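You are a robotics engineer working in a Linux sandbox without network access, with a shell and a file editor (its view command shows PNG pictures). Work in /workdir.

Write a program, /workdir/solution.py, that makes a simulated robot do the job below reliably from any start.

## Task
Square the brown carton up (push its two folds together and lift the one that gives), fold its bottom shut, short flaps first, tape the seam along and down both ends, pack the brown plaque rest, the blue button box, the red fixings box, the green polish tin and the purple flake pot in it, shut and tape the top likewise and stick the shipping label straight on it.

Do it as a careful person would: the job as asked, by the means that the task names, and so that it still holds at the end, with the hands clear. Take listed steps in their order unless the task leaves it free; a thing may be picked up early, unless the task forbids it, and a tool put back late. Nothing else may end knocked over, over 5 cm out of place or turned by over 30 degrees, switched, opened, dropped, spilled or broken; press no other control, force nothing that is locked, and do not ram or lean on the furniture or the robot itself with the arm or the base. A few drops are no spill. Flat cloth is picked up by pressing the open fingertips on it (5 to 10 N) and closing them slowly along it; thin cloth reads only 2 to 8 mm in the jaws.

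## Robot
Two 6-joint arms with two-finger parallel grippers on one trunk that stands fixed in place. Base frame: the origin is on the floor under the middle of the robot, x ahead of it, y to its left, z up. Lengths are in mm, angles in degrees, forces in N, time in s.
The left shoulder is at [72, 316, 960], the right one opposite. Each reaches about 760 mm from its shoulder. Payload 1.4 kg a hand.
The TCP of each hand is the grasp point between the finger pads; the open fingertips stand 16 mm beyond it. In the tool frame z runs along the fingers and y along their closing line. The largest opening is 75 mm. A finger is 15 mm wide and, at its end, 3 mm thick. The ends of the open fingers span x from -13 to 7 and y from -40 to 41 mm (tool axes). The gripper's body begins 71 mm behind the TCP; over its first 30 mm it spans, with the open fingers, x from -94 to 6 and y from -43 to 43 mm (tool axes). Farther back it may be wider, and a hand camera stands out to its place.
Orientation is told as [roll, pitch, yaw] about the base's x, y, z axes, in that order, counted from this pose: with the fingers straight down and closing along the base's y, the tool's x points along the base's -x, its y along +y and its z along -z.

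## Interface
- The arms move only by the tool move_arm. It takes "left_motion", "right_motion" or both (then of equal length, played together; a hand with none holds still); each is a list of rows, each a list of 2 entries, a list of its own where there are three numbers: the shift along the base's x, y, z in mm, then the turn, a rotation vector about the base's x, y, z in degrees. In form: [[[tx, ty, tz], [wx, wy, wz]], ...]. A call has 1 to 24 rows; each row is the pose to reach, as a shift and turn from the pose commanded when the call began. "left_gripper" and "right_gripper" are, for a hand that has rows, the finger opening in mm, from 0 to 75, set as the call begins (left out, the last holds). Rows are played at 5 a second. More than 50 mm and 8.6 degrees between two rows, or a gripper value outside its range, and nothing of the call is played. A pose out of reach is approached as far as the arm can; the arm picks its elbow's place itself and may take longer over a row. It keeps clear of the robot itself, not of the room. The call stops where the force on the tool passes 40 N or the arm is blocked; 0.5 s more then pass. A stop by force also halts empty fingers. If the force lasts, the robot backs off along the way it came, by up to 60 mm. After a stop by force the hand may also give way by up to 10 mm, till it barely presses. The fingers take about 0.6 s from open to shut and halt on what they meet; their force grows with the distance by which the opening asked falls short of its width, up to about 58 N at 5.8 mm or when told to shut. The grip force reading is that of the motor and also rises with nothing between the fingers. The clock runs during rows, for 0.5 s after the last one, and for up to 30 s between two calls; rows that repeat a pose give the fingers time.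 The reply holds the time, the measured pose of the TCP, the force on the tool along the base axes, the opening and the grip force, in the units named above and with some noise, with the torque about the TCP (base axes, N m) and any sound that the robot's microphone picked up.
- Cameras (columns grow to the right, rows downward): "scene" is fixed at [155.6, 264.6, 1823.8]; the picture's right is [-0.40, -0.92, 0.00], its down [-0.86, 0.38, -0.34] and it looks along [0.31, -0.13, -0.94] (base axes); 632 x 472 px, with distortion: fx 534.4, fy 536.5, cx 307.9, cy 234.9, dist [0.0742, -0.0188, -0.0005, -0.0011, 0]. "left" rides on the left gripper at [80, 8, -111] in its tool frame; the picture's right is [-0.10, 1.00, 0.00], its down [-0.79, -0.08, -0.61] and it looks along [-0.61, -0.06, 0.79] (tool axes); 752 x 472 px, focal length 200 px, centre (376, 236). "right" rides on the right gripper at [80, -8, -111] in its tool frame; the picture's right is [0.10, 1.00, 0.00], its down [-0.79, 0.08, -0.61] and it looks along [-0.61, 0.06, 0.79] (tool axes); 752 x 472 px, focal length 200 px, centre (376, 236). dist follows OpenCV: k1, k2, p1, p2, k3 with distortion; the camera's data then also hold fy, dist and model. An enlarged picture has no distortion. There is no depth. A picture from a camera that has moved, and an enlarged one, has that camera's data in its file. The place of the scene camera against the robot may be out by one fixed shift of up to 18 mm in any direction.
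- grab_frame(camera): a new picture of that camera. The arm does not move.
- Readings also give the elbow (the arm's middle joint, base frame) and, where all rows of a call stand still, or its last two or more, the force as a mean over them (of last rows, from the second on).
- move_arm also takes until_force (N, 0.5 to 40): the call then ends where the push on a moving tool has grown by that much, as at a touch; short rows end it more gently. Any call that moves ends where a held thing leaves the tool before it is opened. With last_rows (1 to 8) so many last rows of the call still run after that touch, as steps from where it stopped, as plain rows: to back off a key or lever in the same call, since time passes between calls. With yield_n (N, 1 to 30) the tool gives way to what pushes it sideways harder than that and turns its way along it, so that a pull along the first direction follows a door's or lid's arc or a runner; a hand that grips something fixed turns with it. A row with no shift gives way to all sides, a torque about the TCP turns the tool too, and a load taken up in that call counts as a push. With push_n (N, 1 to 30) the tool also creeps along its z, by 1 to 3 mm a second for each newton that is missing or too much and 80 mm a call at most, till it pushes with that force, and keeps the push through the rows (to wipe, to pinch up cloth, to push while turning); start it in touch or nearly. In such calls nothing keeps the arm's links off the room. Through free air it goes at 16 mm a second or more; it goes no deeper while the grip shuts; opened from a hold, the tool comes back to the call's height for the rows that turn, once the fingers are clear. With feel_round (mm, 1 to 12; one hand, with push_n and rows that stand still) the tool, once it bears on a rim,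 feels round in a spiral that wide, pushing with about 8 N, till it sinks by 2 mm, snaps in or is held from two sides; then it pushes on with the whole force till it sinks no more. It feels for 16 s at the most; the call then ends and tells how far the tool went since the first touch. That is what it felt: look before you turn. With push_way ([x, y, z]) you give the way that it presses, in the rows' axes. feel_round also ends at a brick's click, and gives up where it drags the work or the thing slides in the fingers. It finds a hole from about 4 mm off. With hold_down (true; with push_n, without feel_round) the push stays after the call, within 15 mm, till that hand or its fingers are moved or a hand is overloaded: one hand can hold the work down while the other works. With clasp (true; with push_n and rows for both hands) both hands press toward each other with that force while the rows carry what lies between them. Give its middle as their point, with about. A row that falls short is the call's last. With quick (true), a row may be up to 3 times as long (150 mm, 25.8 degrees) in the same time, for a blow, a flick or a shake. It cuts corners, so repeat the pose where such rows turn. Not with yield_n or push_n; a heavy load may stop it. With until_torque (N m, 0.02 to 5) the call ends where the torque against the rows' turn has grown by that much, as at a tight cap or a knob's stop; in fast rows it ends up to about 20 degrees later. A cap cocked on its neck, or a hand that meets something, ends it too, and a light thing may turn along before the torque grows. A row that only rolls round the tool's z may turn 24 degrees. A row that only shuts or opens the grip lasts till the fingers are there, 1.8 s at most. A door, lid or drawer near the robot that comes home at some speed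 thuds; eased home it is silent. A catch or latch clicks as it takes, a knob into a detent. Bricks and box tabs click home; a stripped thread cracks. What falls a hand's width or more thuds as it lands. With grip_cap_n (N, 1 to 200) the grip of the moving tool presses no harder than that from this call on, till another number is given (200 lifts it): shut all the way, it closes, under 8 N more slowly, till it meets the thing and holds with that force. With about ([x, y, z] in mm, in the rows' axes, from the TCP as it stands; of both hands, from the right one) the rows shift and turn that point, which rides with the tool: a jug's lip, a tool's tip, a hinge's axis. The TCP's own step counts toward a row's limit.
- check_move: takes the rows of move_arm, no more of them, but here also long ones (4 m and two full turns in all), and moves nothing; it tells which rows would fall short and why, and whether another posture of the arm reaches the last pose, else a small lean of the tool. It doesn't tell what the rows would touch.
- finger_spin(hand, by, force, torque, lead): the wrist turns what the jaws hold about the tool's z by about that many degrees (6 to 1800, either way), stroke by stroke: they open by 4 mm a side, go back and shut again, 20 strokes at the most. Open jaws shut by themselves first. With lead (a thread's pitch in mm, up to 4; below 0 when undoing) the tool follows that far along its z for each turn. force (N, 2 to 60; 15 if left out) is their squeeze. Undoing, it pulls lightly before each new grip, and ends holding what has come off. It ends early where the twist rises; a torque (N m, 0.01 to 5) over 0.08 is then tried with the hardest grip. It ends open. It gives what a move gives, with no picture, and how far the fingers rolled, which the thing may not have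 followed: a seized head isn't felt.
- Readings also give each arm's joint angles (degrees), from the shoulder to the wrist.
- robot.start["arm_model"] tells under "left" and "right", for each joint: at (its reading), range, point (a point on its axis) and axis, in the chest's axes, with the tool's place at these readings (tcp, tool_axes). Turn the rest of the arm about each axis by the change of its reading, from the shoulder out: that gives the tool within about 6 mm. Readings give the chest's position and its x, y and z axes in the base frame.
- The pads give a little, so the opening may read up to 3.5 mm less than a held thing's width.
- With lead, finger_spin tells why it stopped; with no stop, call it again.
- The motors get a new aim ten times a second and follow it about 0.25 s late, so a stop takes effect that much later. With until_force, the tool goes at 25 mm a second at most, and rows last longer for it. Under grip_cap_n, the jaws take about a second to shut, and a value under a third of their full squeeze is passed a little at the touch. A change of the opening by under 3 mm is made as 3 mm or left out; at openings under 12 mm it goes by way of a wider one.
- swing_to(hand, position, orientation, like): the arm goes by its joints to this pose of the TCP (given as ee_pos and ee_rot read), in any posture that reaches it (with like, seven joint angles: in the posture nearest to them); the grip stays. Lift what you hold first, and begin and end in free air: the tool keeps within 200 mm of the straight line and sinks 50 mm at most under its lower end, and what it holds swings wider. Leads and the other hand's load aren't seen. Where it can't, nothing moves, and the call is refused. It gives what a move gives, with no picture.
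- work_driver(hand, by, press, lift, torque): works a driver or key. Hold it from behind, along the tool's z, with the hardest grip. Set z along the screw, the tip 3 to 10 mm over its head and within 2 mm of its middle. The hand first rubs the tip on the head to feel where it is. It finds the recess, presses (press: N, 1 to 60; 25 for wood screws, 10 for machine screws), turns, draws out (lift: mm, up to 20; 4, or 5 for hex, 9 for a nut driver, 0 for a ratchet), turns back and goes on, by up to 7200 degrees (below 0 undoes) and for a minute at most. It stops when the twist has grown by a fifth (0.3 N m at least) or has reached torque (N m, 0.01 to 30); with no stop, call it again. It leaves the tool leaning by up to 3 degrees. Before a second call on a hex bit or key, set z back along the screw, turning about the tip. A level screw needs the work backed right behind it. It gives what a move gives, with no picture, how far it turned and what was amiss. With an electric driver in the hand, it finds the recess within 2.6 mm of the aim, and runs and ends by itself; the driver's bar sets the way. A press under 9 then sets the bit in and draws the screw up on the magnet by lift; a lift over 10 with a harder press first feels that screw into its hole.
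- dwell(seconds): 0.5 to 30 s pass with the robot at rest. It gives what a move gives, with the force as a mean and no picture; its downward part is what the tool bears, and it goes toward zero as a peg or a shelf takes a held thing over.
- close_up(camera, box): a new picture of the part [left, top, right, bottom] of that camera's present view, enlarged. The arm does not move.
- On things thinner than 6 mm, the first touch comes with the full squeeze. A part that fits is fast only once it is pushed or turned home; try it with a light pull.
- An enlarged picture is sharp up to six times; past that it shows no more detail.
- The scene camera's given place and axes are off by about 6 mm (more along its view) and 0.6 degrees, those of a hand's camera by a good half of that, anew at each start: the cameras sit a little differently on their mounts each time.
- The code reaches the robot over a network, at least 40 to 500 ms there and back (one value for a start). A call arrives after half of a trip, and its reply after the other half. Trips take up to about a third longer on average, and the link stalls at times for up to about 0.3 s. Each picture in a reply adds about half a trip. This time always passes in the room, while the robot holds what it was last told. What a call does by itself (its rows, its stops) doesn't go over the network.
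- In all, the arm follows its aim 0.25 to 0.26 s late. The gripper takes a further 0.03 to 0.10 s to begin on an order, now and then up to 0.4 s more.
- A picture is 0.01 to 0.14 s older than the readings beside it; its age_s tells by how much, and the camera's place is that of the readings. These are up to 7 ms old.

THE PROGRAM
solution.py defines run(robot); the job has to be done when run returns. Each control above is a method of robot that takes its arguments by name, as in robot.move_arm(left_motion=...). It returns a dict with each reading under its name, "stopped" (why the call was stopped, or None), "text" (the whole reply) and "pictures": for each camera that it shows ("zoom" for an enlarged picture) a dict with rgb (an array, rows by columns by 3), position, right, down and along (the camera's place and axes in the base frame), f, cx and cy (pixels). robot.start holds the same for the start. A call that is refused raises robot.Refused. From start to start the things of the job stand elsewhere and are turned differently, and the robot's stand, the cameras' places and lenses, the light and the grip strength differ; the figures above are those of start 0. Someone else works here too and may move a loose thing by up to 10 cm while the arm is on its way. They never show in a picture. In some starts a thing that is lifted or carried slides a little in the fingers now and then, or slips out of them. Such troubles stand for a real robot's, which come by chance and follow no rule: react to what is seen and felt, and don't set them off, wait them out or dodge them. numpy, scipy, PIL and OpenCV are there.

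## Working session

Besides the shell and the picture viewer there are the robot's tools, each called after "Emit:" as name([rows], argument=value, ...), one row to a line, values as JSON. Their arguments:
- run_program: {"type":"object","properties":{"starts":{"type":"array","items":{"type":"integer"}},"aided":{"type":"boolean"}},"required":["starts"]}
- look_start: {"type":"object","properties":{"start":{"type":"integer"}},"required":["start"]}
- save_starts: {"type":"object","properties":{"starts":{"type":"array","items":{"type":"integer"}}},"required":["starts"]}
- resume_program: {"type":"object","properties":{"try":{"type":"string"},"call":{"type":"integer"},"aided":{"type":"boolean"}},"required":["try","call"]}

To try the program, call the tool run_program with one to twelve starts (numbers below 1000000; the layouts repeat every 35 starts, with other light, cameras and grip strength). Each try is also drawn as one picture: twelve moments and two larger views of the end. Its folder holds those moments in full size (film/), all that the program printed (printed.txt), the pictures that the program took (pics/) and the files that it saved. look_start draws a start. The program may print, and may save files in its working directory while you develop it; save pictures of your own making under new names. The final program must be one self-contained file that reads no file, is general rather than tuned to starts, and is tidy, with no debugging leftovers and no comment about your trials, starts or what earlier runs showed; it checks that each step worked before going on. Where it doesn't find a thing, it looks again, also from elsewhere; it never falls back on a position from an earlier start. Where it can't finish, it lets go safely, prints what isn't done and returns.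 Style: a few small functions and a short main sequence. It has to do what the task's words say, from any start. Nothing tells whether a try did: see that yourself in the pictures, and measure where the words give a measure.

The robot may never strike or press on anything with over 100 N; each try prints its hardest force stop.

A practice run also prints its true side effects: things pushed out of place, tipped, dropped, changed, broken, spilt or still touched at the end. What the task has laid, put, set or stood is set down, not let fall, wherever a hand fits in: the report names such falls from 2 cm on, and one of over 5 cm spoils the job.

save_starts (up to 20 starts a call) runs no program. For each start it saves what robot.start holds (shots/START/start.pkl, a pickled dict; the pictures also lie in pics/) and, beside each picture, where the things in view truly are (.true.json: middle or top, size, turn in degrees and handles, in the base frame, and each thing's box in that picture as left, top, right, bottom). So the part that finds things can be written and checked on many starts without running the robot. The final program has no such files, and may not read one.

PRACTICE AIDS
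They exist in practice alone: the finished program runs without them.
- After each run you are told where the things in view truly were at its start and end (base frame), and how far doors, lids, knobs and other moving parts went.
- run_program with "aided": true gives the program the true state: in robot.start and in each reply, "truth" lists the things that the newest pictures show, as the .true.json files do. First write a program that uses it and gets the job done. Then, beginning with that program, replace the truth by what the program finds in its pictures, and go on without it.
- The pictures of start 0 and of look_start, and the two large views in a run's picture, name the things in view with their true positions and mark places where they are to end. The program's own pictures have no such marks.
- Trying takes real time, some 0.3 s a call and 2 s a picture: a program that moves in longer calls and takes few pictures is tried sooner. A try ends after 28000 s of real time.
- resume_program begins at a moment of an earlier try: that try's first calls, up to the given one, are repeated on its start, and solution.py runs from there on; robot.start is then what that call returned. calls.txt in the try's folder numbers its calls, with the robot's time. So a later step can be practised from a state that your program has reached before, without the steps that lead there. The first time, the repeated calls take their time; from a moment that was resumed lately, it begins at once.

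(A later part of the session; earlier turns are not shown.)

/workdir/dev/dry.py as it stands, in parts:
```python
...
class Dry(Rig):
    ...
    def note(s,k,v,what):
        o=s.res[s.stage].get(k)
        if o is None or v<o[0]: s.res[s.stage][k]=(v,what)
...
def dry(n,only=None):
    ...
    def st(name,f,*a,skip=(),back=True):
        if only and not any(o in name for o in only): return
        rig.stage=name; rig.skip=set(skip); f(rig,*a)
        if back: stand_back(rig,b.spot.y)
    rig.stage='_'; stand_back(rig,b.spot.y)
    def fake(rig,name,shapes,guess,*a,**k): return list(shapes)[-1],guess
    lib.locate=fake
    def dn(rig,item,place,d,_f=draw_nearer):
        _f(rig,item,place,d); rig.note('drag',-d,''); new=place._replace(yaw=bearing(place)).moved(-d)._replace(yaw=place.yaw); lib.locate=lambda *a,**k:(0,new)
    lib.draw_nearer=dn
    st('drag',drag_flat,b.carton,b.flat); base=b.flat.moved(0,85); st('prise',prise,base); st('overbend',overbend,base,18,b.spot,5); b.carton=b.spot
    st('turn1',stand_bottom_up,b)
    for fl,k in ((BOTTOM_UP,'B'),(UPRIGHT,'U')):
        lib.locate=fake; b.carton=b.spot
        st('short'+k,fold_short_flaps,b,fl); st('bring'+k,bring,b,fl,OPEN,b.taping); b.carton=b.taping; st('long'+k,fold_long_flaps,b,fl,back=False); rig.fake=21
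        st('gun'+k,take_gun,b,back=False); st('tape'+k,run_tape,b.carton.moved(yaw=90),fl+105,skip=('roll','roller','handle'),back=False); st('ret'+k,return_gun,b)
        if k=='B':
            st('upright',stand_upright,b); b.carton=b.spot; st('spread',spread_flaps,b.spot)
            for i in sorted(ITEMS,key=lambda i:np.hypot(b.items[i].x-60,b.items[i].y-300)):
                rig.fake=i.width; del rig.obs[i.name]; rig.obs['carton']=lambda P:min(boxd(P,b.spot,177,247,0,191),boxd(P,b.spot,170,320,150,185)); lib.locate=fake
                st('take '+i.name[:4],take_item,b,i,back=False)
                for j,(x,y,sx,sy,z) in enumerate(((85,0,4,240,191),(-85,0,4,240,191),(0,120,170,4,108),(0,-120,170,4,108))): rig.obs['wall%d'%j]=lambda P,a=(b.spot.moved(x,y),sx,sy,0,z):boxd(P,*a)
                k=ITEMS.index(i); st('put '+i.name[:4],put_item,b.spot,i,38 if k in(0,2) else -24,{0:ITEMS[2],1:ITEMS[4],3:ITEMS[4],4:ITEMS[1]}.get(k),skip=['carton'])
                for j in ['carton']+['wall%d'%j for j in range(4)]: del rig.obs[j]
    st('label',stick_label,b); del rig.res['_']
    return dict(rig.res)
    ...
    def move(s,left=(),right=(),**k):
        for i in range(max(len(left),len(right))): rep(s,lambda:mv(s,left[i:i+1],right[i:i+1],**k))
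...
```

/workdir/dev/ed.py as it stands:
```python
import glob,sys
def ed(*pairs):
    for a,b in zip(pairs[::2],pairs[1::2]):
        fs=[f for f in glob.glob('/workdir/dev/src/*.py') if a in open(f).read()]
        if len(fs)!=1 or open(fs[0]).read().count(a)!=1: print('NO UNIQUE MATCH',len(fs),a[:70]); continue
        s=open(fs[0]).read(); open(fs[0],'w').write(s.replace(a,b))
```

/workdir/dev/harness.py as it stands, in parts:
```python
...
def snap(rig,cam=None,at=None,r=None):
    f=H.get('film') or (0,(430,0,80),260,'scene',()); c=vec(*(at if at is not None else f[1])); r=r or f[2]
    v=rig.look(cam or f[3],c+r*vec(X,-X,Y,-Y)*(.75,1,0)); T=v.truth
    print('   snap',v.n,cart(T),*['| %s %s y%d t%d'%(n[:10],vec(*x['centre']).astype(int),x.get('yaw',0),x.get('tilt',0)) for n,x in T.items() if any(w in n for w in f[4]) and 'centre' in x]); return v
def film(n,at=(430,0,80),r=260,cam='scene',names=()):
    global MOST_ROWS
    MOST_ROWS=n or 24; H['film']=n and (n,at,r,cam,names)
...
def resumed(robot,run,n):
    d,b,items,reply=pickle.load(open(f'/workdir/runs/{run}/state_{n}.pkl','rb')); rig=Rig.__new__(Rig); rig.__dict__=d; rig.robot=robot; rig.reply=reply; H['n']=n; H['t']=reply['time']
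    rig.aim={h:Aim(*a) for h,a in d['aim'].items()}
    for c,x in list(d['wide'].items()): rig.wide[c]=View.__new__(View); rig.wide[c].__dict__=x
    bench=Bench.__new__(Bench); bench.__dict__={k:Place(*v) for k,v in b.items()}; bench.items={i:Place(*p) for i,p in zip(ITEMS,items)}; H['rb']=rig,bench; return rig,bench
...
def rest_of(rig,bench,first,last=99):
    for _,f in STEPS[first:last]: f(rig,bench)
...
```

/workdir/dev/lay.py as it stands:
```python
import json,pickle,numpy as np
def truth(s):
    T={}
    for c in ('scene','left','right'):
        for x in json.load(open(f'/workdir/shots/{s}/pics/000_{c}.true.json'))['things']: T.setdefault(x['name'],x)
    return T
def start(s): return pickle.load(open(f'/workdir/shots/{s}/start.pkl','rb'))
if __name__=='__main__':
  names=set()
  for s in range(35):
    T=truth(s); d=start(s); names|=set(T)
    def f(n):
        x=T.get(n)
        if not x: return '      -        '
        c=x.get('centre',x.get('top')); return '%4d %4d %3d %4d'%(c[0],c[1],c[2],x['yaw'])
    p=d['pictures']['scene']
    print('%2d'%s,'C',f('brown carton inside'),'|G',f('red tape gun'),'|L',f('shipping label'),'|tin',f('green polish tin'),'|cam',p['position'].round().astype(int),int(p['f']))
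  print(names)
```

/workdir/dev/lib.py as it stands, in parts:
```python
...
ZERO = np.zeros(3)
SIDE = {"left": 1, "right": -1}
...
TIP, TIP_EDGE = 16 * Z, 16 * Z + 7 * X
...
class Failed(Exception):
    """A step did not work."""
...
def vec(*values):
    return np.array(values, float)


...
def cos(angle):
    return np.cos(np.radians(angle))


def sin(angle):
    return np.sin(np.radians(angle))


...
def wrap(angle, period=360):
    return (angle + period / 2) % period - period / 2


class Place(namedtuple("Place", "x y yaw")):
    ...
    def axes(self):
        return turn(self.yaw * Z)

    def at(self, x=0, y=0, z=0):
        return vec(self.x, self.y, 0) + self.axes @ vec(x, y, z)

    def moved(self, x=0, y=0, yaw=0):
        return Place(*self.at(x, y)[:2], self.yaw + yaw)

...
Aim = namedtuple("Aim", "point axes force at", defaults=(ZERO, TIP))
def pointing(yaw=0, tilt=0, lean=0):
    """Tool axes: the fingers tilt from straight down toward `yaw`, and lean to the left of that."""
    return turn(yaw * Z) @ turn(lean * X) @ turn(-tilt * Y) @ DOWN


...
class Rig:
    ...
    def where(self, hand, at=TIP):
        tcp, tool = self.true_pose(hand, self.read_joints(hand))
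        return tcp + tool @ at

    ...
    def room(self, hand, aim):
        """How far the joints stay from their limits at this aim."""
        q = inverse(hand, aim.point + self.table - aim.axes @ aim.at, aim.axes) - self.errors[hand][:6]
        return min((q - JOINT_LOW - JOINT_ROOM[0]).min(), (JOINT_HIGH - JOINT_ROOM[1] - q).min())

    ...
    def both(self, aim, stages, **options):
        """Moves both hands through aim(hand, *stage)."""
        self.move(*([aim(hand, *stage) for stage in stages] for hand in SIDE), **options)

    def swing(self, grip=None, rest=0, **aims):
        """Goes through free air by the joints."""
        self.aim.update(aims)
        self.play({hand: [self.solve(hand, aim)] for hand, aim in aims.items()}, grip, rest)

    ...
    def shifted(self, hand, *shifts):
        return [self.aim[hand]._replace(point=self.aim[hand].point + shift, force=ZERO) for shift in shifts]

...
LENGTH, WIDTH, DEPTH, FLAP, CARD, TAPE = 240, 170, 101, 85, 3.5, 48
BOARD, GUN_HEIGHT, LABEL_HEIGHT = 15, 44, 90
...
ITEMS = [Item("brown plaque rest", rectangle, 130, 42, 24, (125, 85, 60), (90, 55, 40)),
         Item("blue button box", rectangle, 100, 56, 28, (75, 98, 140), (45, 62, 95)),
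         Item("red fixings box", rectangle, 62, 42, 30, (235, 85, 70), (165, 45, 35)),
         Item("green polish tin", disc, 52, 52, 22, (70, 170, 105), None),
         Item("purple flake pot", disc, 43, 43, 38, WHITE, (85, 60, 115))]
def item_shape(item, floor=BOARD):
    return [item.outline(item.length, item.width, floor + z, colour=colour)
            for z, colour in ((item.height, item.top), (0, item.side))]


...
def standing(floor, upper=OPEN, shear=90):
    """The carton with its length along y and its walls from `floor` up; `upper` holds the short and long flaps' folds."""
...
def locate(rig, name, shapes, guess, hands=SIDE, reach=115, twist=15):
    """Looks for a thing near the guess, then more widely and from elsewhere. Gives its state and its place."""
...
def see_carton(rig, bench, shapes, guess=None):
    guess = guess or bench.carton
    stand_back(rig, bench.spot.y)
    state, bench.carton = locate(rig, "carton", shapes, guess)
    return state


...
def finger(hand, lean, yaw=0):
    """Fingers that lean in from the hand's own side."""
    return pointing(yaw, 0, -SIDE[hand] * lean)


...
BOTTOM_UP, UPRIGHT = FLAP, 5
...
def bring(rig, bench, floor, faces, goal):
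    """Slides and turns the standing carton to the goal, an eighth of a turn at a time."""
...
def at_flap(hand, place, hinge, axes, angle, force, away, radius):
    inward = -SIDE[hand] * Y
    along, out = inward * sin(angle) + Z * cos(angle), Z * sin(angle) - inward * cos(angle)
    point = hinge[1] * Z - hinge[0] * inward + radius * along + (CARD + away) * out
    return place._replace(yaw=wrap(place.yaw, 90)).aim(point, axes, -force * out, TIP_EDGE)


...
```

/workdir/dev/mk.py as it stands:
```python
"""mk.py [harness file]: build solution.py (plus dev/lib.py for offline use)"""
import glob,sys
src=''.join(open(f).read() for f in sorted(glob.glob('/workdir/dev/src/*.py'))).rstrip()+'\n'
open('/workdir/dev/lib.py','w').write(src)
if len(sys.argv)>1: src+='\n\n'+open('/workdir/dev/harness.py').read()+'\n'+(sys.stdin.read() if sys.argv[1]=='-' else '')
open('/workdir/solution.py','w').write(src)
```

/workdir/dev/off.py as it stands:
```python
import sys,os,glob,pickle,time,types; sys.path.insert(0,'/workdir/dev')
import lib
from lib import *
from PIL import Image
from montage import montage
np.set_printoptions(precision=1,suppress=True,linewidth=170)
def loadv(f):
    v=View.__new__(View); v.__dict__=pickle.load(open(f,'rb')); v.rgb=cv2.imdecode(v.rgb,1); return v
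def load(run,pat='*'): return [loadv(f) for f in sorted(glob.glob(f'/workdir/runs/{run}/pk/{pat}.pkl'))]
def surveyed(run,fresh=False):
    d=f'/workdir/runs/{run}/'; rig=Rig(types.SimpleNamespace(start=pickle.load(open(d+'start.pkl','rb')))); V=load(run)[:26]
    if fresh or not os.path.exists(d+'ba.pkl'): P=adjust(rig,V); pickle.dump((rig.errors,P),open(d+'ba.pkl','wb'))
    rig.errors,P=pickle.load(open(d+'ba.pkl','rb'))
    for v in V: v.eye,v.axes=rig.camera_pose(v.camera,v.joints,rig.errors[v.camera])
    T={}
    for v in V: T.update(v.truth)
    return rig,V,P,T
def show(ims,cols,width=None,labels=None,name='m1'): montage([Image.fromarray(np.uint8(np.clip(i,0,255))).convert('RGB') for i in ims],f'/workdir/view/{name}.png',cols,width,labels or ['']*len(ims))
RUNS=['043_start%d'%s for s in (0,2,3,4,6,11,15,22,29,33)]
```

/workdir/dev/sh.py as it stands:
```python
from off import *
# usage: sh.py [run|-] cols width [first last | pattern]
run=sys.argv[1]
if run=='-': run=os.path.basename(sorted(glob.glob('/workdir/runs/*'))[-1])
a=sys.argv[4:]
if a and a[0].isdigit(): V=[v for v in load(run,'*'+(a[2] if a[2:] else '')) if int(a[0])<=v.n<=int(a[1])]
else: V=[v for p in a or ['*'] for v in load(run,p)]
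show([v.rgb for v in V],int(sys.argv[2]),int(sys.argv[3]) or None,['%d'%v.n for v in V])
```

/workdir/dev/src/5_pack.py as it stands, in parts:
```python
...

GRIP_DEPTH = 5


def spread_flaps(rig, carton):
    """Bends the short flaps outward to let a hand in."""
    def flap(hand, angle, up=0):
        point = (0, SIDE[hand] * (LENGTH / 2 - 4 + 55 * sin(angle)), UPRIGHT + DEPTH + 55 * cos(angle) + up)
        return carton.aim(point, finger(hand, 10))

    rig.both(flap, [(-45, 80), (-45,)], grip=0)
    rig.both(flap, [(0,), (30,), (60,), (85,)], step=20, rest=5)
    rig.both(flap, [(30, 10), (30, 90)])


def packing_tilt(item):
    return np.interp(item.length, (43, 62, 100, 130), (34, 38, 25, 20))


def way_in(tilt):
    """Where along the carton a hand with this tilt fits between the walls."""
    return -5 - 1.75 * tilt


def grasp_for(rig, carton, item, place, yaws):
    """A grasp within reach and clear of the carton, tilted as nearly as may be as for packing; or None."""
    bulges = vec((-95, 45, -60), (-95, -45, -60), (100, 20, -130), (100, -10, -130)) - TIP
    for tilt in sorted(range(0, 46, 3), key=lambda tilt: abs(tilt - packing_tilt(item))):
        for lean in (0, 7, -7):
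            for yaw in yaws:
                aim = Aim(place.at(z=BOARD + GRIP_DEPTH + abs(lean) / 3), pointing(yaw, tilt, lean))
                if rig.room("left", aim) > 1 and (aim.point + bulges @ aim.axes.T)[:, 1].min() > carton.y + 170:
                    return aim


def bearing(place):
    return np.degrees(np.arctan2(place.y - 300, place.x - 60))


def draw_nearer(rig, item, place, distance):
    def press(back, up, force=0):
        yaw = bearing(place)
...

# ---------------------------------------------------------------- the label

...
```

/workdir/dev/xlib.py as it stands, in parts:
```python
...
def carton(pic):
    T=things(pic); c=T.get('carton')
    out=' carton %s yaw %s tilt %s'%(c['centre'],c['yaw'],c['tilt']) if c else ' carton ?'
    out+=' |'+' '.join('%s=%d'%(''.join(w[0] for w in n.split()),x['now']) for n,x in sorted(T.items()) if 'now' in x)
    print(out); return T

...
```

```bash
cd /workdir/dev; python - <<'E'
from ed import ed
s=open('src/5_pack.py').read()
a=s.index("GRIP_DEPTH = 5"); b=s.index("# ---------------------------------------------------------------- the label")
s=s[:a]+'''GRIP_DEPTH = 5
SPREAD = standing(UPRIGHT, (-35, 0))
# Each thing's place in the carton, with the tilt and lean at which the hand fits in there.
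BERTHS = dict(zip(ITEMS, [(40, 30, 0, 12), (-24, 55, -7, 0), (40, -76, 38, 8), (-24, -80, 40, 0), (-24, -24, 12, 0)]))


def spread_flaps(rig, carton):
    """Bends the short flaps outward to let a hand in."""
    def flap(hand, angle, up=0):
        point = (0, SIDE[hand] * (LENGTH / 2 - 4 + 55 * sin(angle)), UPRIGHT + DEPTH + 55 * cos(angle) + up)
        return carton.aim(point, finger(hand, 10))

    rig.both(flap, [(-45, 80), (-45,)], grip=0)
    rig.both(flap, [(0,), (30,), (60,), (90,)], step=20, rest=10)
    rig.both(flap, [(30, 10), (30, 90)])


def from_shoulder(place):
    """The place's distance and direction from the left arm's foot."""
    return np.hypot(place.x - 60, place.y - 300), np.degrees(np.arctan2(place.y - 300, place.x - 60))


def grasp_for(rig, carton, item, place):
    """A grasp within reach and clear of the carton, tilted as nearly as may be as for packing: tilt and aim."""
    yaws = place.yaw + vec(0, 180) if item.outline is rectangle else from_shoulder(place)[1] + vec(0, -30, 30, -60, -90)
    bulges = vec((-95, 45, -60), (-95, -45, -60), (100, 20, -130), (100, -10, -130)) - TIP
    for tilt in sorted(range(-6, 46, 3), key=lambda tilt: abs(tilt - BERTHS[item][2])):
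        for lean in (0, 7, -7):
            for yaw in yaws:
                aim = Aim(place.at(z=BOARD + GRIP_DEPTH + abs(lean) / 3), pointing(yaw, tilt, lean))
                if rig.room("left", aim) > 1 and (aim.point + bulges @ aim.axes.T)[:, 1].min() > carton.y + 175:
                    return tilt, aim


def draw_nearer(rig, item, place):
    """Presses a fingertip on one end of the thing and tows it toward the arm."""
    def press(back, up, force=ZERO):
        return hitch.aim((-back, 0, BOARD + item.height + up), pointing(90, 0, -57), force)

    hitch = min((place.moved(end * .3 * item.length) for end in (1, -1)), key=from_shoulder)
    distance, direction = from_shoulder(hitch)
    hitch, way = hitch._replace(yaw=direction), np.interp(distance, (520, 700), (55, 130))
    rig.move([press(20, 120), press(0, 15)], grip=0)
    rig.move([press(0, 0, -8 * Z), press(8, 0, vec(-5, 0, -8)), press(way, 0, vec(-5, 0, -8)), press(way, 0)], step=8)
    rig.move([press(way, 100)])


def take_item(rig, bench, item):
    """Grips the thing and gives the hand's tilt."""
    place = bench.items[item]
    for _ in range(7):
        distance, direction = from_shoulder(place)
        rig.move([place._replace(yaw=direction).aim((-60, 0, 230), pointing(0, np.interp(distance, (450, 720), (0, 45))))],
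                 grip=min(item.width + 24, 75), rest=1)
        twist = 90 * (item.outline is rectangle)
        place = bench.items[item] = locate(rig, item.name, {0: item_shape(item)}, place, ["left"], twist=twist)[1]
        grasp = grasp_for(rig, bench.carton, item, place)
        if not grasp:
            draw_nearer(rig, item, place)
            continue
        tilt, aim = grasp
        rig.move([aim._replace(point=aim.point + up * Z) for up in (190, 60)])
        rig.move([aim], step=20, rest=1)
        if abs(rig.grip("left", 0, 15) - item.width) < 7:
            return tilt
        rig.grip("left", 75)
        rig.move(rig.shifted("left", 190 * Z))
    raise Failed(f"the {item.name} cannot be gripped")


def put_item(rig, carton, item, taken_at):
    """Lowers the thing to its berth. Taken at another tilt, it lands on one end and swivels flat in the fingers."""
    def inside(up, slant=0, share=1):
        shift = item.length / 2 * vec(0, np.sign(slant) * (cos(slant) - 1), sin(abs(slant)))
        return carton.aim(vec(share * x, y, 2 * CARD + GRIP_DEPTH + up) + shift, pointing(-90, tilt, lean))

    x, y, tilt, lean = BERTHS[item]
    rig.move(rig.shifted("left", 30 * Z, 210 * Z))
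    rig.swing(left=inside(215, taken_at - tilt, .5))
    rig.move([inside(110, 0, .5), inside(25, taken_at - tilt)], step=30)
    rig.move([inside(0, share * (taken_at - tilt)) for share in (1, .5, 0)], step=8, rest=1)
    rig.grip("left", item.width + 9)
    rig.move([inside(45), inside(110, 0, .5), inside(225, 0, .5)], step=30)


def pack(rig, bench):
    bring(rig, bench, UPRIGHT, standing(UPRIGHT), bench.spot)
    spread_flaps(rig, bench.carton)
    see_carton(rig, bench, {0: SPREAD})
    for item in sorted(ITEMS, key=lambda item: from_shoulder(bench.items[item])):
        put_item(rig, bench.carton, item, take_item(rig, bench, item))
        see_carton(rig, bench, {0: SPREAD})


'''+s[b:]
open('src/5_pack.py','w').write(s)
s=open('dry.py').read()
a=s.index("    def dn(rig"); b=s.index("    lib.draw_nearer=dn")
s=s[:a]+'''    def dn(rig,item,place,_f=draw_nearer):
        _f(rig,item,place); a=.3*item.length; h=min((place.moved(e*a) for e in(1,-1)),key=from_shoulder); d,di=from_shoulder(h); way=np.interp(d,(520,700),(55,130))-10
        th=wrap(np.degrees(np.arctan2(place.y-h.y,place.x-h.x))-di); th=2*np.degrees(np.arctan(np.tan(np.radians(th/2))*np.exp(-way*a/(a*a+(.33*item.length)**2))))
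        new=h._replace(yaw=di).moved(-way,0,th).moved(a); rig.nd=getattr(rig,'nd',{}); rig.nd[item]=rig.nd.get(item,0)+1; rig.note('drag',-rig.nd[item],''); lib.locate=lambda *a,**k:(0,new)
'''+s[b:]
a=s.index("k=ITEMS.index(i);"); b=s.index("\n",a)
s=s[:a]+"st('put '+i.name[:4],put_item,b.spot,i,30,skip=['carton'])"+s[b:]
s=s.replace("                for j in ['carton']+['wall%d'%j for j in range(4)]","                for j in ['carton','flap']+['wall%d'%j for j in range(4)]")
s=s.replace("                st('put '","""                def flapd(P):
                    d=P[:,:3]-b.spot.at(); u=np.c_[abs(d[:,1])-120,d[:,2]-106]; t=np.clip(u@vec(sin(35),cos(35)),0,85); sg=np.where((u@vec(-cos(35),sin(35))<0)&(t>0)&(t<85),-1,1)
                    return (sg*np.linalg.norm(u-t[:,None]*vec(sin(35),cos(35)),axis=1)-P[:,3]+1e3*((abs(d[:,0])>90)|(u[:,0]>60))).min()
                rig.obs['flap']=flapd
                st('put '""")
open('dry.py','w').write(s)
E
python mk.py; time python dry.py take put
```

```text
take brow  | lean(26): -13#23l -12#18l -12#6l -12#20l | drag(4): -1#4 -1#15 -1#20 -1#33
put brow   | gap(35): 2#33l:wall0 3#10l:wall0 3#14l:flap 4#26l:wall0 | lean(33): -19#14l -16#24l -15#23l -15#18l
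take gree  | lean(20): -7#24l -5#4l -4#10l -4#32l
put gree   | gap(35): 6#14l:wall1 6#24l:wall1 6#19l:wall1 6#13l:wall1 | lean(3): -9#24l -6#4l -4#14l
take purp  | lean(28): -12#17l -12#30l -11#0l -11#18l
put purp   | gap(35): 8#14l:wall1 10#24l:wall1 10#19l:wall1 10#13l:wall1 | lean(32): -19#14l -15#24l -14#17l -14#30l
take red   | lean(22): -10#13l -7#0l -7#10l -6#9l | drag(4): -1#9 -1#10 -1#17 -1#27
put red    | gap(35): -36#5l:flap 0#33l:wall0 0#11l:wall0 0#10l:wall0 | lean(10): -12#13l -9#0l -8#21l -7#4l
take blue  | lean(30): -12#30l -12#16l -12#31l -12#29l | drag(8): -1#9 -1#12 -1#13 -1#17
put blue   | gap(35): 0#14l:wall1 4#24l:wall1 4#19l:wall1 4#13l:wall1 | lean(35): -25#14l -21#24l -19#19l -19#13l
real	0m17.866s
user	0m32.532s
sys	0m0.147s
```

```bash
cd /workdir/dev; python dry.py 29 take put | cut -c1-150;  python dry.py 5 'put red' 'take red' | cut -c1-150; python dry.py 14 'put b' | cut -c1-150
```

```text
29 put brow l [417. 469. 230.] q [-29.  33.  59.  83.  90.  30.] lean -4 gap 124 l:green pol pt8
29 put brow l [430.  21. 260.] q [ 44.  39.  44.  82.  99. -48.] lean -5 gap 113 l:wall0 pt1
29 put brow l [450.  30.  12.] q [ 42.  54.  76.  41.  98. -49.] lean 0 gap 6 l:wall0 pt23
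29 put brow l [450.  30.  12.] q [ 42.  54.  76.  41.  98. -49.] lean 0 gap 6 l:wall0 pt23
29 put brow l [450.  30.  57.] q [ 42.  49.  73.  48.  98. -49.] lean 0 gap 8 l:wall0 pt0
29 put gree l [386. -80.  12.] q [ 42.  45.  97.   7.  61. -40.] lean 0 gap 6 l:wall1 pt9
29 put gree l [386. -80.  57.] q [ 42.  40.  95.  15.  61. -40.] lean 0 gap 6 l:wall1 pt9
29 take purp l [452. 329. 230.] q [-4. 34. 58. 83. 90.  0.] lean -4 gap 160 l:carton pt8
29 put purp l [398. -25. 234.] q [ 44.  42.  44.  80.  81. -45.] lean -5 gap 106 l:wall0 pt0
29 put purp l [398. -24. 237.] q [ 44.  41.  44.  80.  81. -45.] lean -5 gap 37 l:wall1 pt7
29 put red  l [450. -76.  41.] q [ 39.  47.  86.  15.  66. -47.] lean 0 gap 8 l:wall0 pt5
29 put red  l [450. -76.  16.] q [ 39.  50.  87.  11.  66. -47.] lean 0 gap 7 l:wall0 pt5
29 put red  l [450. -76.  14.] q [ 39.  50.  87.  11.  66. -47.] lean 0 gap 7 l:wall0 pt5
29 put red  l [450. -76.  12.] q [ 39.  51.  87.  11.  66. -47.] lean 0 gap 7 l:wall0 pt5
29 put red  l [450. -76.  12.] q [ 39.  51.  87.  11.  66. -47.] lean 0 gap 0 l:wall0 pt0
29 put red  l [450. -76.  57.] q [ 39.  45.  85.  18.  66. -47.] lean 0 gap 0 l:wall0 pt0
29 put red  l [430. -76. 122.] q [ 41.  36.  85.  26.  67. -45.] lean 0 gap 7 l:wall0 pt0
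29 take blue l [598. 305. 212.] q [-3. 46. 44. 66. 93. 56.] lean -12 gap 128 l:carton pt21
29 take blue l [598. 305.  82.] q [-3. 61. 44. 61. 93. 55.] lean -9 gap 57 l:carton pt19
29 put blue l [598. 305. 232.] q [-3. 44. 44. 66. 93. 56.] lean -14 gap 92 l:wall0 pt19
29 put blue l [398.  45. 257.] q [ 44.  33.  54.  83.  97. -48.] lean -14 gap 113 l:wall0 pt1
29 put blue l [398.  55. 122.] q [ 43.  47.  62.  75.  95. -47.] lean -10 gap 30 l:wall1 pt10
29 put blue l [386.  55.  12.] q [ 44.  53.  77.  54.  95. -46.] lean 0 gap 4 l:wall1 pt7
29 put blue l [386.  55.  57.] q [ 44.  49.  74.  61.  95. -46.] lean 0 gap 4 l:wall1 pt7
29 put blue l [398.  55. 122.] q [ 43.  47.  62.  75.  95. -47.] lean 0 gap 8 l:wall1 pt9
29 put blue l [398.  55. 237.] q [ 43.  35.  56.  83.  96. -48.] lean -10 gap 24 l:wall1 pt8
5 put red  l [443. 339.  50.] q [  3.  31. 107.  36. 123.  81.] lean 0 gap -36 l:flap pt20
5 put red  l [443. 339. 230.] q [  3.  20.  80.  74. 123.  81.] lean 0 gap -15 l:flap pt20
5 put red  l [450. -76.  41.] q [ 39.  47.  86.  15.  66. -47.] lean 0 gap 8 l:wall0 pt5
5 put red  l [450. -76.  16.] q [ 39.  50.  87.  11.  66. -47.] lean 0 gap 7 l:wall0 pt5
5 put red  l [450. -76.  14.] q [ 39.  50.  87.  11.  66. -47.] lean 0 gap 7 l:wall0 pt5
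5 put red  l [450. -76.  12.] q [ 39.  51.  87.  11.  66. -47.] lean 0 gap 7 l:wall0 pt5
5 put red  l [450. -76.  12.] q [ 39.  51.  87.  11.  66. -47.] lean 0 gap 0 l:wall0 pt0
5 put red  l [450. -76.  57.] q [ 39.  45.  85.  18.  66. -47.] lean 0 gap 0 l:wall0 pt0
5 put red  l [430. -76. 122.] q [ 41.  36.  85.  26.  67. -45.] lean 0 gap 7 l:wall0 pt0
14 put brow l [320. 195. 500.] q [ 13. -11.  57.  83.  70. -25.] lean -19 gap 237 l:plate pt19
14 put brow l [430. -74. 260.] q [ 52.  41.  44.  67. 101. -44.] lean -19 gap 133 l:wall1 pt7
14 put brow l [430. -65. 122.] q [ 51.  57.  44.  66.  99. -41.] lean -16 gap 40 l:wall1 pt10
14 put brow l [450. -74.  70.] q [ 50.  63.  44.  58.  99. -42.] lean -6 gap 24 l:wall0 pt5
14 put brow l [450. -74.  44.] q [ 50.  66.  44.  56.  99. -42.] lean -5 gap 23 l:wall0 pt5
14 put brow l [450. -67.  29.] q [ 49.  68.  44.  56.  99. -42.] lean -4 gap 13 l:flap pt19
14 put brow l [450. -65.  12.] q [ 49.  70.  44.  55.  99. -42.] lean -3 gap 3 l:flap pt19
14 put brow l [450. -65.  12.] q [ 49.  70.  44.  55.  99. -42.] lean -2 gap 3 l:flap pt19
14 put brow l [450. -65.  57.] q [ 49.  65.  44.  59.  99. -42.] lean -4 gap 11 l:wall0 pt0
14 put brow l [430. -65. 122.] q [ 51.  57.  44.  66.  99. -41.] lean -4 gap 18 l:wall0 pt1
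14 put brow l [430. -65. 237.] q [ 51.  44.  44.  68. 100. -44.] lean -15 gap 41 l:wall1 pt7
14 put blue l [320. 195. 500.] q [ 13. -11.  57.  83.  70. -25.] lean -19 gap 237 l:plate pt19
14 put blue l [398. -50. 257.] q [ 52.  40.  44.  76.  97. -43.] lean -25 gap 114 l:wall1 pt8
14 put blue l [398. -40. 122.] q [ 50.  56.  44.  75.  95. -41.] lean -21 gap 13 l:wall1 pt9
14 put blue l [386. -50.  67.] q [ 52.  63.  44.  72.  95. -39.] lean -7 gap 5 l:wall1 pt9
14 put blue l [386. -50.  42.] q [ 52.  66.  44.  70.  94. -39.] lean -5 gap 5 l:wall1 pt9
14 put blue l [386. -42.  28.] q [ 51.  68.  44.  70.  94. -39.] lean -4 gap 7 l:wall1 pt9
14 put blue l [386. -40.  12.] q [ 51.  70.  44.  69.  94. -39.] lean -2 gap 5 l:flap pt19
14 put blue l [386. -40.  12.] q [ 51.  70.  44.  69.  94. -39.] lean -2 gap 2 l:wall1 pt9
14 put blue l [386. -40.  57.] q [ 51.  64.  44.  73.  95. -39.] lean -3 gap 0 l:wall1 pt9
14 put blue l [398. -40. 122.] q [ 50.  56.  44.  75.  95. -41.] lean -9 gap 2 l:wall1 pt9
14 put blue l [398. -40. 237.] q [ 51.  42.  44.  78.  96. -43.] lean -21 gap 17 l:wall1 pt8
```

```bash
cd /workdir/dev; python - <<'E'
from ed import ed
ed("carton.y + 175","carton.y + 185","(40, -76, 38, 8)","(38, -76, 38, 8)")
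E
python mk.py - <<'E'
def main(robot):
    rig,bench=resumed(robot,'052_start29',181)
    rest_of(rig,bench,4)
E
```

```text
(no output)
```

Emit:
resume_program(try="052_start29", call=181, aided=true)

```text
start 29: the program ran to its end; ended at 705 s after 111 calls; force stops 1, the hardest at 64 N; side effects: carton back top is still touched; carton front top is still touched; picture: runs/053_start29/film.png
truly, at the start (base frame, mm): brown carton middle [428.0, 80.0, 742.0], turned -85.0 degrees; brown plaque rest middle [417.0, 469.0, 767.0], turned 58.0 degrees; brown carton inside top [383.0, 76.0, 828.0], turned -85.0 degrees; blue button box middle [598.0, 305.0, 769.0], turned 58.0 degrees; red fixings box middle [570.0, 422.0, 770.0], turned 58.0 degrees; green polish tin middle [460.0, 396.0, 766.0], turned 58.0 degrees; purple flake pot middle [512.0, 334.0, 774.0], turned 58.0 degrees; shipping label middle [463.0, -480.0, 830.0], turned -92.0 degrees; label feeder middle [489.0, -481.0, 792.0], turned -92.0 degrees; packing board middle [510.0, -410.0, 747.0], turned -92.0 degrees; red tape gun middle [511.0, -325.0, 784.0], turned -2.0 degrees; brown carton right bottom flap middle [357.0, -133.0, 745.0], turned to -0.0 degrees (shut 90.0, open 0.0); brown carton back bottom flap middle [350.0, -98.0, 752.0], turned to 0.0 degrees (shut 90.0, open 0.0); brown carton right wall middle [447.0, -125.0, 745.0], turned to 2.0 degrees (shut 90.0, open 0.0); brown carton back wall middle [444.0, -89.0, 752.0], turned to 178.0 degrees (shut 90.0, open 0.0); order board middle [522.0, 392.0, 747.0], turned 58.0 degrees
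truly, at the end (base frame, mm): brown carton middle [436.0, -150.0, 792.0], turned -166.0 degrees; brown plaque rest middle [456.0, -93.0, 759.0], turned -166.0 degrees; brown carton inside top [415.0, -65.0, 748.0], turned -166.0 degrees; blue button box middle [464.0, -26.0, 761.0], turned -166.0 degrees; red fixings box middle [352.0, -118.0, 762.0], turned -165.0 degrees; purple flake pot middle [387.0, -44.0, 765.0], turned -112.0 degrees; shipping label middle [463.0, -480.0, 830.0], turned -92.0 degrees; brown carton back top flap middle [398.0, 4.0, 883.0], turned to 20.5 degrees (shut 90.0, open 0.0); brown carton front top flap middle [433.0, -136.0, 884.0], turned to 18.7 degrees (shut 90.0, open 0.0); brown carton back wall middle [394.0, 19.0, 792.0], turned to 90.0 degrees (shut 90.0, open 0.0); brown carton right top flap middle [338.0, -85.0, 845.0], turned to 82.6 degrees (shut 90.0, open 0.0); brown carton left top flap middle [492.0, -46.0, 844.0], turned to 83.3 degrees (shut 90.0, open 0.0); brown carton back bottom flap middle [404.0, -23.0, 742.0], turned to 90.0 degrees (shut 90.0, open 0.0); brown carton front bottom flap middle [426.0, -108.0, 742.0], turned to 90.0 degrees (shut 90.0, open 0.0); brown carton right wall middle [297.0, -95.0, 792.0], turned to 90.0 degrees (shut 90.0, open 0.0); brown carton left bottom flap middle [491.0, -46.0, 745.0], turned to 89.7 degrees (shut 90.0, open 0.0)
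truly, parts that move: brown carton right bottom flap turns from 90 (shut) to 0 (open) degrees: -0 at the start, -0 to 90.1 on the way, 89.7 at the end; brown carton back bottom flap turns from 90 (shut) to 0 (open) degrees: 0 at the start, 0 to 90.2 on the way, 90 at the end; brown carton right wall turns from 90 (shut) to 0 (open) degrees: 2 at the start, 2 to 90 on the way, 90 at the end; brown carton back wall turns from 90 (shut) to 0 (open) degrees: 178 at the start, 90 to 178 on the way, 90 at the end; brown carton front bottom flap turns from 90 (shut) to 0 (open) degrees: 90.3 at the start, 90 to 90.3 on the way, 90 at the end; brown carton back top flap turns from 90 (shut) to 0 (open) degrees: 1.7 at the start, -0.6 to 20.5 on the way, 20.5 at the end; brown carton right top flap turns from 90 (shut) to 0 (open) degrees: -0 at the start, -68.1 to 135.2 on the way, 82.6 at the end; brown carton left bottom flap turns from 90 (shut) to 0 (open) degrees: 90.2 at the start, 89.7 to 90.2 on the way, 89.7 at the end
```

```bash
cd /workdir; ./L 'SEE|==|NOTE|EXC' | cut -c1-190
```

```text
## 053_start29
== 181 t454 real 146 pack
== 181 t454 real 146 bring
SEE 188 t466 carton 0 [408.3  13.3  -0.3] off [0.6 1.8 0. ] s0.71 cpu1 true [417   0 792] yaw -92 tilt 90 bt1 lt-35 rt-35 rw89
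== 188 t466 real 171 take_item
SEE 191 t472 brown plaque rest 0 [397.7 479.4  59.5] off [1.2 1.2 0.7] s1.84 cpu1 true [417.0, 469.0, 767.0] yaw 58.0 tilt 0
SEE 204 t499 carton 0 [407.7  10.4  -0.3] off [-0.6 -2.9  0. ] s0.70 cpu1 true [417   0 792] yaw -92 tilt 90 bt1 lt-35 rt-35 rw89
== 204 t499 real 229 take_item
SEE 207 t504 green polish tin 0 [441.9 406.4   0. ] off [0.6 2.3 0. ] s1.70 cpu0 true [460.0, 396.0, 766.0] yaw 58.0 tilt 0
SEE 220 t530 carton 0 [408.3  13.3  -0.1] off [0.6 2.9 0.2] s0.75 cpu1 true [417   0 792] yaw -92 tilt 90 bt1 lt-35 rt-35 rw89
== 220 t530 real 288 take_item
SEE 223 t535 purple flake pot 0 [496.7 347.2   0. ] off [1.7 2.3 0. ] s1.78 cpu1 true [512.0, 334.0, 774.0] yaw 58.0 tilt 0
SEE 236 t560 carton 0 [408.9  12.8  -0.1] off [ 0.6 -0.5  0. ] s0.77 cpu1 true [417   0 792] yaw -92 tilt 90 bt1 lt-35 rt-35 rw89
== 236 t560 real 342 take_item
SEE 239 t565 red fixings box 0 [551.2 434.8  59.5] off [4.5 0.  2.2] s1.69 cpu1 true [570.0, 422.0, 770.0] yaw 58.0 tilt 0
SEE 252 t594 carton 0 [408.3  12.8  -0.1] off [-0.6  0.   0. ] s0.75 cpu1 true [417   0 792] yaw -92 tilt 90 bt1 lt-35 rt-35 rw89
== 252 t594 real 400 take_item
SEE 255 t599 blue button box 0 [581.9 319.4  60.2] off [3.9 1.2 1.6] s1.81 cpu1 true [598.0, 305.0, 769.0] yaw 58.0 tilt 0
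SEE 268 t628 carton 0 [407.7   9.8  -0.3] off [-0.6 -3.  -0.2] s0.64 cpu1 true [417   0 792] yaw -92 tilt 90 bt1 lt-35 rt-35 rw89
== 268 t628 real 464 shut_top
== 268 t628 real 464 bring
== 268 t628 real 464 fold_short_flaps
SEE 276 t664 carton 85 [408.8  11.5  -0. ] off [1.1 1.7 0.3] s0.84 cpu4 true [416   0 792] yaw -92 tilt 90 bt1 lt83 rt82 rw89
== 276 t664 real 568 bring
SEE 283 t681 carton 0 [408.3  -1.2 -40.9] off [-1.7 -1.2  4.1] s0.69 cpu1 true [413 -11 792] yaw -133 tilt 90 bt1 lt83 rt82 rw89
SEE 290 t697 carton 0 [408.8 -53.3 -74.5] off [-1.2  1.7  2.5] s0.80 cpu1 yaw -166 tilt 90 bt1 lt83 rb89 rt82 rw89
== 290 t697 real 624 fold_long_flaps
  NOTE 292 ['stopped in row 6 (left hand): the force on the tool passed its limit at 64 N (the readings are from after the stop); the commanded pose is now the measured one']
EXC Stopped('stopped in row 6 (left hand): the force on the tool passed its limit at 64 N (the readings are from after the stop); the commanded pose is now the measured one') ['shut_and_tape
== 292 t704 real 632 end
11:34:10
```

```bash
cd /workdir; grep -E '^    \. (19[6-9]|21[45]|23[01]|24[67]|25[6-9]|26[0-9]|27[0-2]|29[12]) ' runs/053_start29/log.txt | cut -c7-150; cd dev; python sh.py - 2 600 '266*' '274*'
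```

```text
196 t487 put_item:1086 l [424  41 225] e[-4 -2 -2] F[ 0 -1  0] w42
197 t490 put_item:1087 l [445  47  34] e[-4  4 -3] F[-3  2  0] w42
198 t492 put_item:1088 l [447  45  17] e[-1  2  5] F[-3  2  7] w42
199 t494 put_item:1089 l [448  44  13] e[-1  1  1] F[-4  2  2] w51
214 t522 put_item:1088 l [383 -67  13] e[0 2 1] F[-2  2  2] w53
215 t524 put_item:1089 l [384 -69  13] e[1 1 1] F[-2  3  1] w61
230 t553 put_item:1088 l [382  -8  16] e[-2  2  4] F[0 2 5] w42
231 t555 put_item:1089 l [382  -8  14] e[-2  2  2] F[-3  3  1] w52
246 t586 put_item:1088 l [445 -64  17] e[-2  0  5] F[-2  2  7] w42
247 t588 put_item:1089 l [444 -64  15] e[-2 -1  3] F[-1  2  4] w51
256 t605 take_item:1069 l [579 318  83] e[-3 -1  1] F[-6  0  0] w75
257 t606 take_item:1070 l [579 318  26] e[-3 -1  3] F[-1  1  1] w75
258 t609 take_item:1071 l [581 318  24] e[-1 -1  2] F[6 0 4] w57
259 t611 put_item:1085 l [579 319 228] e[-3 -1 -5] F[5 0 0] w57
260 t616 put_item:1086 l [397  63 233] e[ 0 -4 -3] F[ 2 -3  0] w57
261 t618 put_item:1087 l [383  70  49] e[-1  3  4] F[0 1 0] w57
262 t621 put_item:1088 l [384  69  17] e[0 1 5] F[ 0 -3  7] w55
263 t623 put_item:1089 l [384  69  15] e[0 1 3] F[-2  2  0] w66
264 t625 put_item:1090 l [395  67 237] e[-2 -1  0] F[ 4 -2  2] w66
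265 t628 stand_back:506 l [318 292 289] e[-2  2 -1] F[2 1 1] w66 r [ 320 -289  290] e[0 1 0] F[ 0  0 -1] w0
269 t633 fold_short_flaps:897 l [406 166 151] e[-3  4 -4] F[4 2 0] w0 r [ 403 -145  151] e[-4 -3 -4] F[ 2 -1 -1] w0
270 t636 fold_short_flaps:898 l [408  92  59] e[-1 -4 -2] F[-2 -1  3] w0 r [408 -71  58] e[ 1  5 -2] F[-3  2  3] w0
271 t659 fold_short_flaps:899
272 t662 fold_short_flaps:900 l [412 166 188] e[ 3  1 -4] F[-2 -2  0] w0 r [ 413 -146  187] e[ 6  0 -5] F[ 0  0 -2] w0
291 t703 fold_long_flaps:916 l [374  45 164] e[-7 -2 -1] F[-2  1  0] w0 r [ 433 -154  161] e[-4 -1 -4] F[ 4 -1 -1] w0
292 t704 fold_long_flaps:917 l [385   5 160] e[-17  31  48] F[2 7 3] w0 r [ 423 -120  157] e[  7 -39  45] F[-4 -5  2] w0
```

View /workdir/view/m1.png

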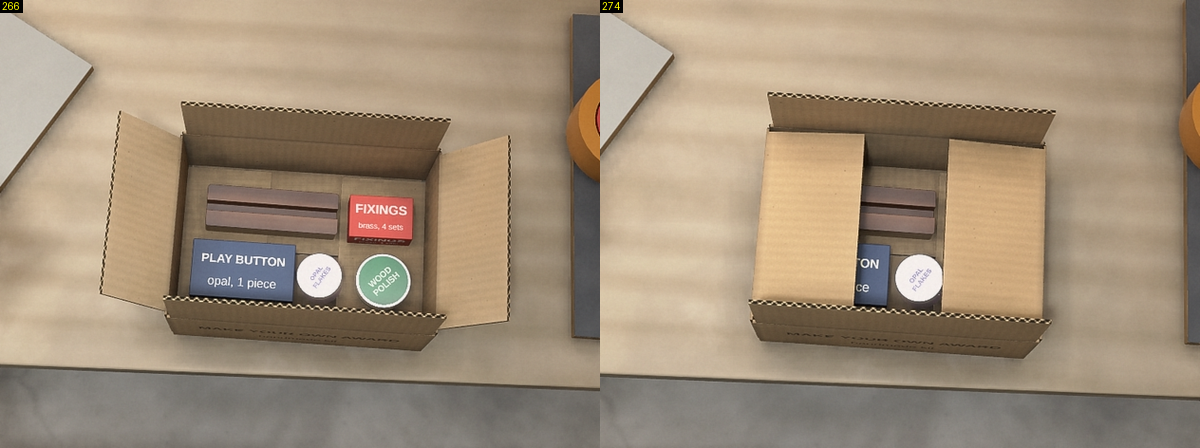

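```bash
cd /workdir/dev; python - <<'E'
from ed import ed
ed("BOTTOM_UP, UPRIGHT = FLAP, 5","BOTTOM_UP, UPRIGHT = FLAP, 2")
E
python mk.py - <<'E'
def main(robot):
    rig,bench=resumed(robot,'053_start29',290); floor=UPRIGHT
    def flap(hand, angle, force=0, away=0):
        return at_flap(hand, bench.carton, (WIDTH / 2, floor + DEPTH + 2), finger(hand, 58, 12 * SIDE[hand]), angle, force, away, 57)
    seam, top = bench.carton.moved(yaw=90), floor + DEPTH + 4
    def gap(y,z): return seam.aim((0,y,floor+DEPTH+z),pointing(90,12))
    film(24,(410,-55,100),200)
    rig.move(right=[gap(-40,130),gap(-45,30)],grip=75)
    rig.move([flap('left',0,0,60),flap('left',0,0,15)],[gap(-66,20)],rest=1)
    rig.move(right=[gap(-66,-5)],step=10)
    rig.move(right=[gap(-66,-25)],step=10); snap(rig,'left')
    rig.move([flap('left',0),flap('left',22,3),flap('left',42,3)],step=10)
    rig.grip('right',0)
    rig.move(right=[gap(-55,20),gap(-45,120),flap('right',0,0,70),flap('right',-10,0,15)])
    rig.move(right=[flap('right',0),flap('right',22,3),flap('right',42,3)],step=10)
    rig.both(flap, [(68, 3), (90, 6)], step=20)
E
```

```text
(no output)
```

Emit:
resume_program(try="053_start29", call=290, aided=true)

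```text
start 29: the program ran to its end; ended at 725 s after 19 calls; force stops 1, the hardest at 48 N; side effects: carton front top is still touched; picture: runs/054_start29/film.png
truly, at the start (base frame, mm): brown carton middle [428.0, 80.0, 742.0], turned -85.0 degrees; brown plaque rest middle [417.0, 469.0, 767.0], turned 58.0 degrees; brown carton inside top [383.0, 76.0, 828.0], turned -85.0 degrees; blue button box middle [598.0, 305.0, 769.0], turned 58.0 degrees; red fixings box middle [570.0, 422.0, 770.0], turned 58.0 degrees; green polish tin middle [460.0, 396.0, 766.0], turned 58.0 degrees; purple flake pot middle [512.0, 334.0, 774.0], turned 58.0 degrees; shipping label middle [463.0, -480.0, 830.0], turned -92.0 degrees; label feeder middle [489.0, -481.0, 792.0], turned -92.0 degrees; packing board middle [510.0, -410.0, 747.0], turned -92.0 degrees; red tape gun middle [511.0, -325.0, 784.0], turned -2.0 degrees; brown carton right bottom flap middle [357.0, -133.0, 745.0], turned to -0.0 degrees (shut 90.0, open 0.0); brown carton back bottom flap middle [350.0, -98.0, 752.0], turned to 0.0 degrees (shut 90.0, open 0.0); brown carton right wall middle [447.0, -125.0, 745.0], turned to 2.0 degrees (shut 90.0, open 0.0); brown carton back wall middle [444.0, -89.0, 752.0], turned to 178.0 degrees (shut 90.0, open 0.0); order board middle [522.0, 392.0, 747.0], turned 58.0 degrees
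truly, at the end (base frame, mm): brown carton middle [452.0, -199.0, 792.0], turned -165.0 degrees; brown plaque rest middle [470.0, -143.0, 759.0], turned -165.0 degrees; brown carton inside top [429.0, -115.0, 748.0], turned -165.0 degrees; blue button box middle [477.0, -76.0, 761.0], turned -164.0 degrees; red fixings box middle [366.0, -168.0, 762.0], turned -164.0 degrees; green polish tin middle [345.0, -110.0, 758.0], turned -120.0 degrees; purple flake pot middle [399.0, -93.0, 765.0], turned -111.0 degrees; shipping label middle [463.0, -480.0, 830.0], turned -92.0 degrees; brown carton back top flap middle [406.0, -37.0, 886.0], turned to 7.0 degrees (shut 90.0, open 0.0); brown carton front top flap middle [444.0, -170.0, 874.0], turned to 43.9 degrees (shut 90.0, open 0.0); brown carton back wall middle [405.0, -31.0, 792.0], turned to 90.6 degrees (shut 90.0, open 0.0); brown carton left top flap middle [505.0, -95.0, 841.0], turned to 87.3 degrees (shut 90.0, open 0.0); brown carton right top flap middle [352.0, -135.0, 842.0], turned to 86.2 degrees (shut 90.0, open 0.0); brown carton back bottom flap middle [416.0, -73.0, 742.0], turned to 90.0 degrees (shut 90.0, open 0.0); brown carton left wall middle [546.0, -83.0, 792.0], turned to 89.4 degrees (shut 90.0, open 0.0); brown carton right wall middle [311.0, -147.0, 792.0], turned to 89.4 degrees (shut 90.0, open 0.0)
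truly, parts that move: brown carton right bottom flap turns from 90 (shut) to 0 (open) degrees: -0 at the start, -0 to 89.9 on the way, 89.7 at the end; brown carton back bottom flap turns from 90 (shut) to 0 (open) degrees: 0 at the start, 0 to 90 on the way, 90 at the end; brown carton right wall turns from 90 (shut) to 0 (open) degrees: 2 at the start, 2 to 89.9 on the way, 89.4 at the end; brown carton back wall turns from 90 (shut) to 0 (open) degrees: 178 at the start, 90.1 to 178 on the way, 90.6 at the end; brown carton left top flap turns from 90 (shut) to 0 (open) degrees: 0.5 at the start, -69.3 to 137.1 on the way, 87.3 at the end; brown carton right top flap turns from 90 (shut) to 0 (open) degrees: -0 at the start, -68.1 to 135.2 on the way, 86.2 at the end; brown carton left wall turns from 90 (shut) to 0 (open) degrees: 89.9 at the start, 89.4 to 89.9 on the way, 89.4 at the end; brown carton back top flap turns from 90 (shut) to 0 (open) degrees: 1.1 at the start, 1 to 7 on the way, 7 at the end
```

```bash
cd /workdir; ./L | cut -c1-190; cd dev; python sh.py - 3 450 294 306
```

```text
## 054_start29
    . 291 t701 main:1215 r [414 -97 136] e[-7  0  3] F[-1  0  1] w75
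   snap 292  true [414 -65 792] yaw -166 tilt 90 bt1 fb90 lt83 rt82 rw89
    . 293 t705 main:1216 l [377  47 160] e[-4  1 -2] F[-3  1  1] w0 r [ 425 -116  122] e[-2  1 -1] F[3 1 0] w75
   snap 294  true [414 -65 792] yaw -166 tilt 90 bt1 fb90 lt83 rb89 rt82 rw89
    . 295 t707 main:1217 r [ 424 -117  102] e[-2  0  4] F[-1  0  4] w75
   snap 296  true [414 -65 792] yaw -166 tilt 90 bt1 fb90 ft-2 lt85 rb89 rt89 rw89
    . 297 t708 main:1218 r [ 421 -117   81] e[-6  0  3] F[-1  1  4] w75
   snap 298  true [414 -65 792] yaw -166 tilt 90 bt1 fb90 ft-3 lt92 rb89 rt104 rw89
   snap 299  true [414 -65 792] yaw -166 tilt 90 bt1 fb90 ft-3 lt92 rb89 rt104 rw89
    . 300 t711 main:1219 l [390  -4 148] e[-6  1 -2] F[-3  5  3] w0
   snap 301  true [423 -91 792] yaw -165 tilt 90 bt7 fb90 ft-1 lt86 rb89 rt105 rw89
    . 302 t714 main:1220 r [ 425 -116   79] e[-1  1  1] F[-1 -1  1] w0
   snap 303  true [425 -94 792] yaw -165 tilt 90 bb90 bt3 fb90 ft-1 lt83 rb89 rt82
    . 304 t720 main:1221 r [ 437 -152  186] e[-2 10 28] F[ 5 -2 11] w0
   snap 305  true [425 -95 792] yaw -165 tilt 90 bb90 bt2 ft6 lt83 rt82 rw89
    . 306 t722 main:1222 r [419 -93 172] e[-3  8 22] F[ 1 -9 17] w0
   snap 307  true [425 -95 792] yaw -165 tilt 90 bb90 bt2 ft23 lt83 rt83 rw89
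  NOTE 308 ['stopped in row 4 (left hand): the force on the tool passed its limit at 48 N (the readings are from after the stop); the commanded pose is now the measured one']
    . 308 t724 main:1223 l [395 -20 130] e[-6  6 22] F[ 1 -1 -2] w0 r [417 -79 161] e[ 1  1 53] F[ 0 -1  1] w0
   snap 309  true [ 428 -115  792] yaw -165 tilt 90 bb90 bt7 ft43 lt87 rt86 rw89
EXC Stopped('stopped in row 4 (left hand): the force on the tool passed its limit at 48 N (the readings are from after the stop); the commanded pose is now the measured one') ['run:1204', 'm
== 309 t724 real 229 end
11:40:26
```

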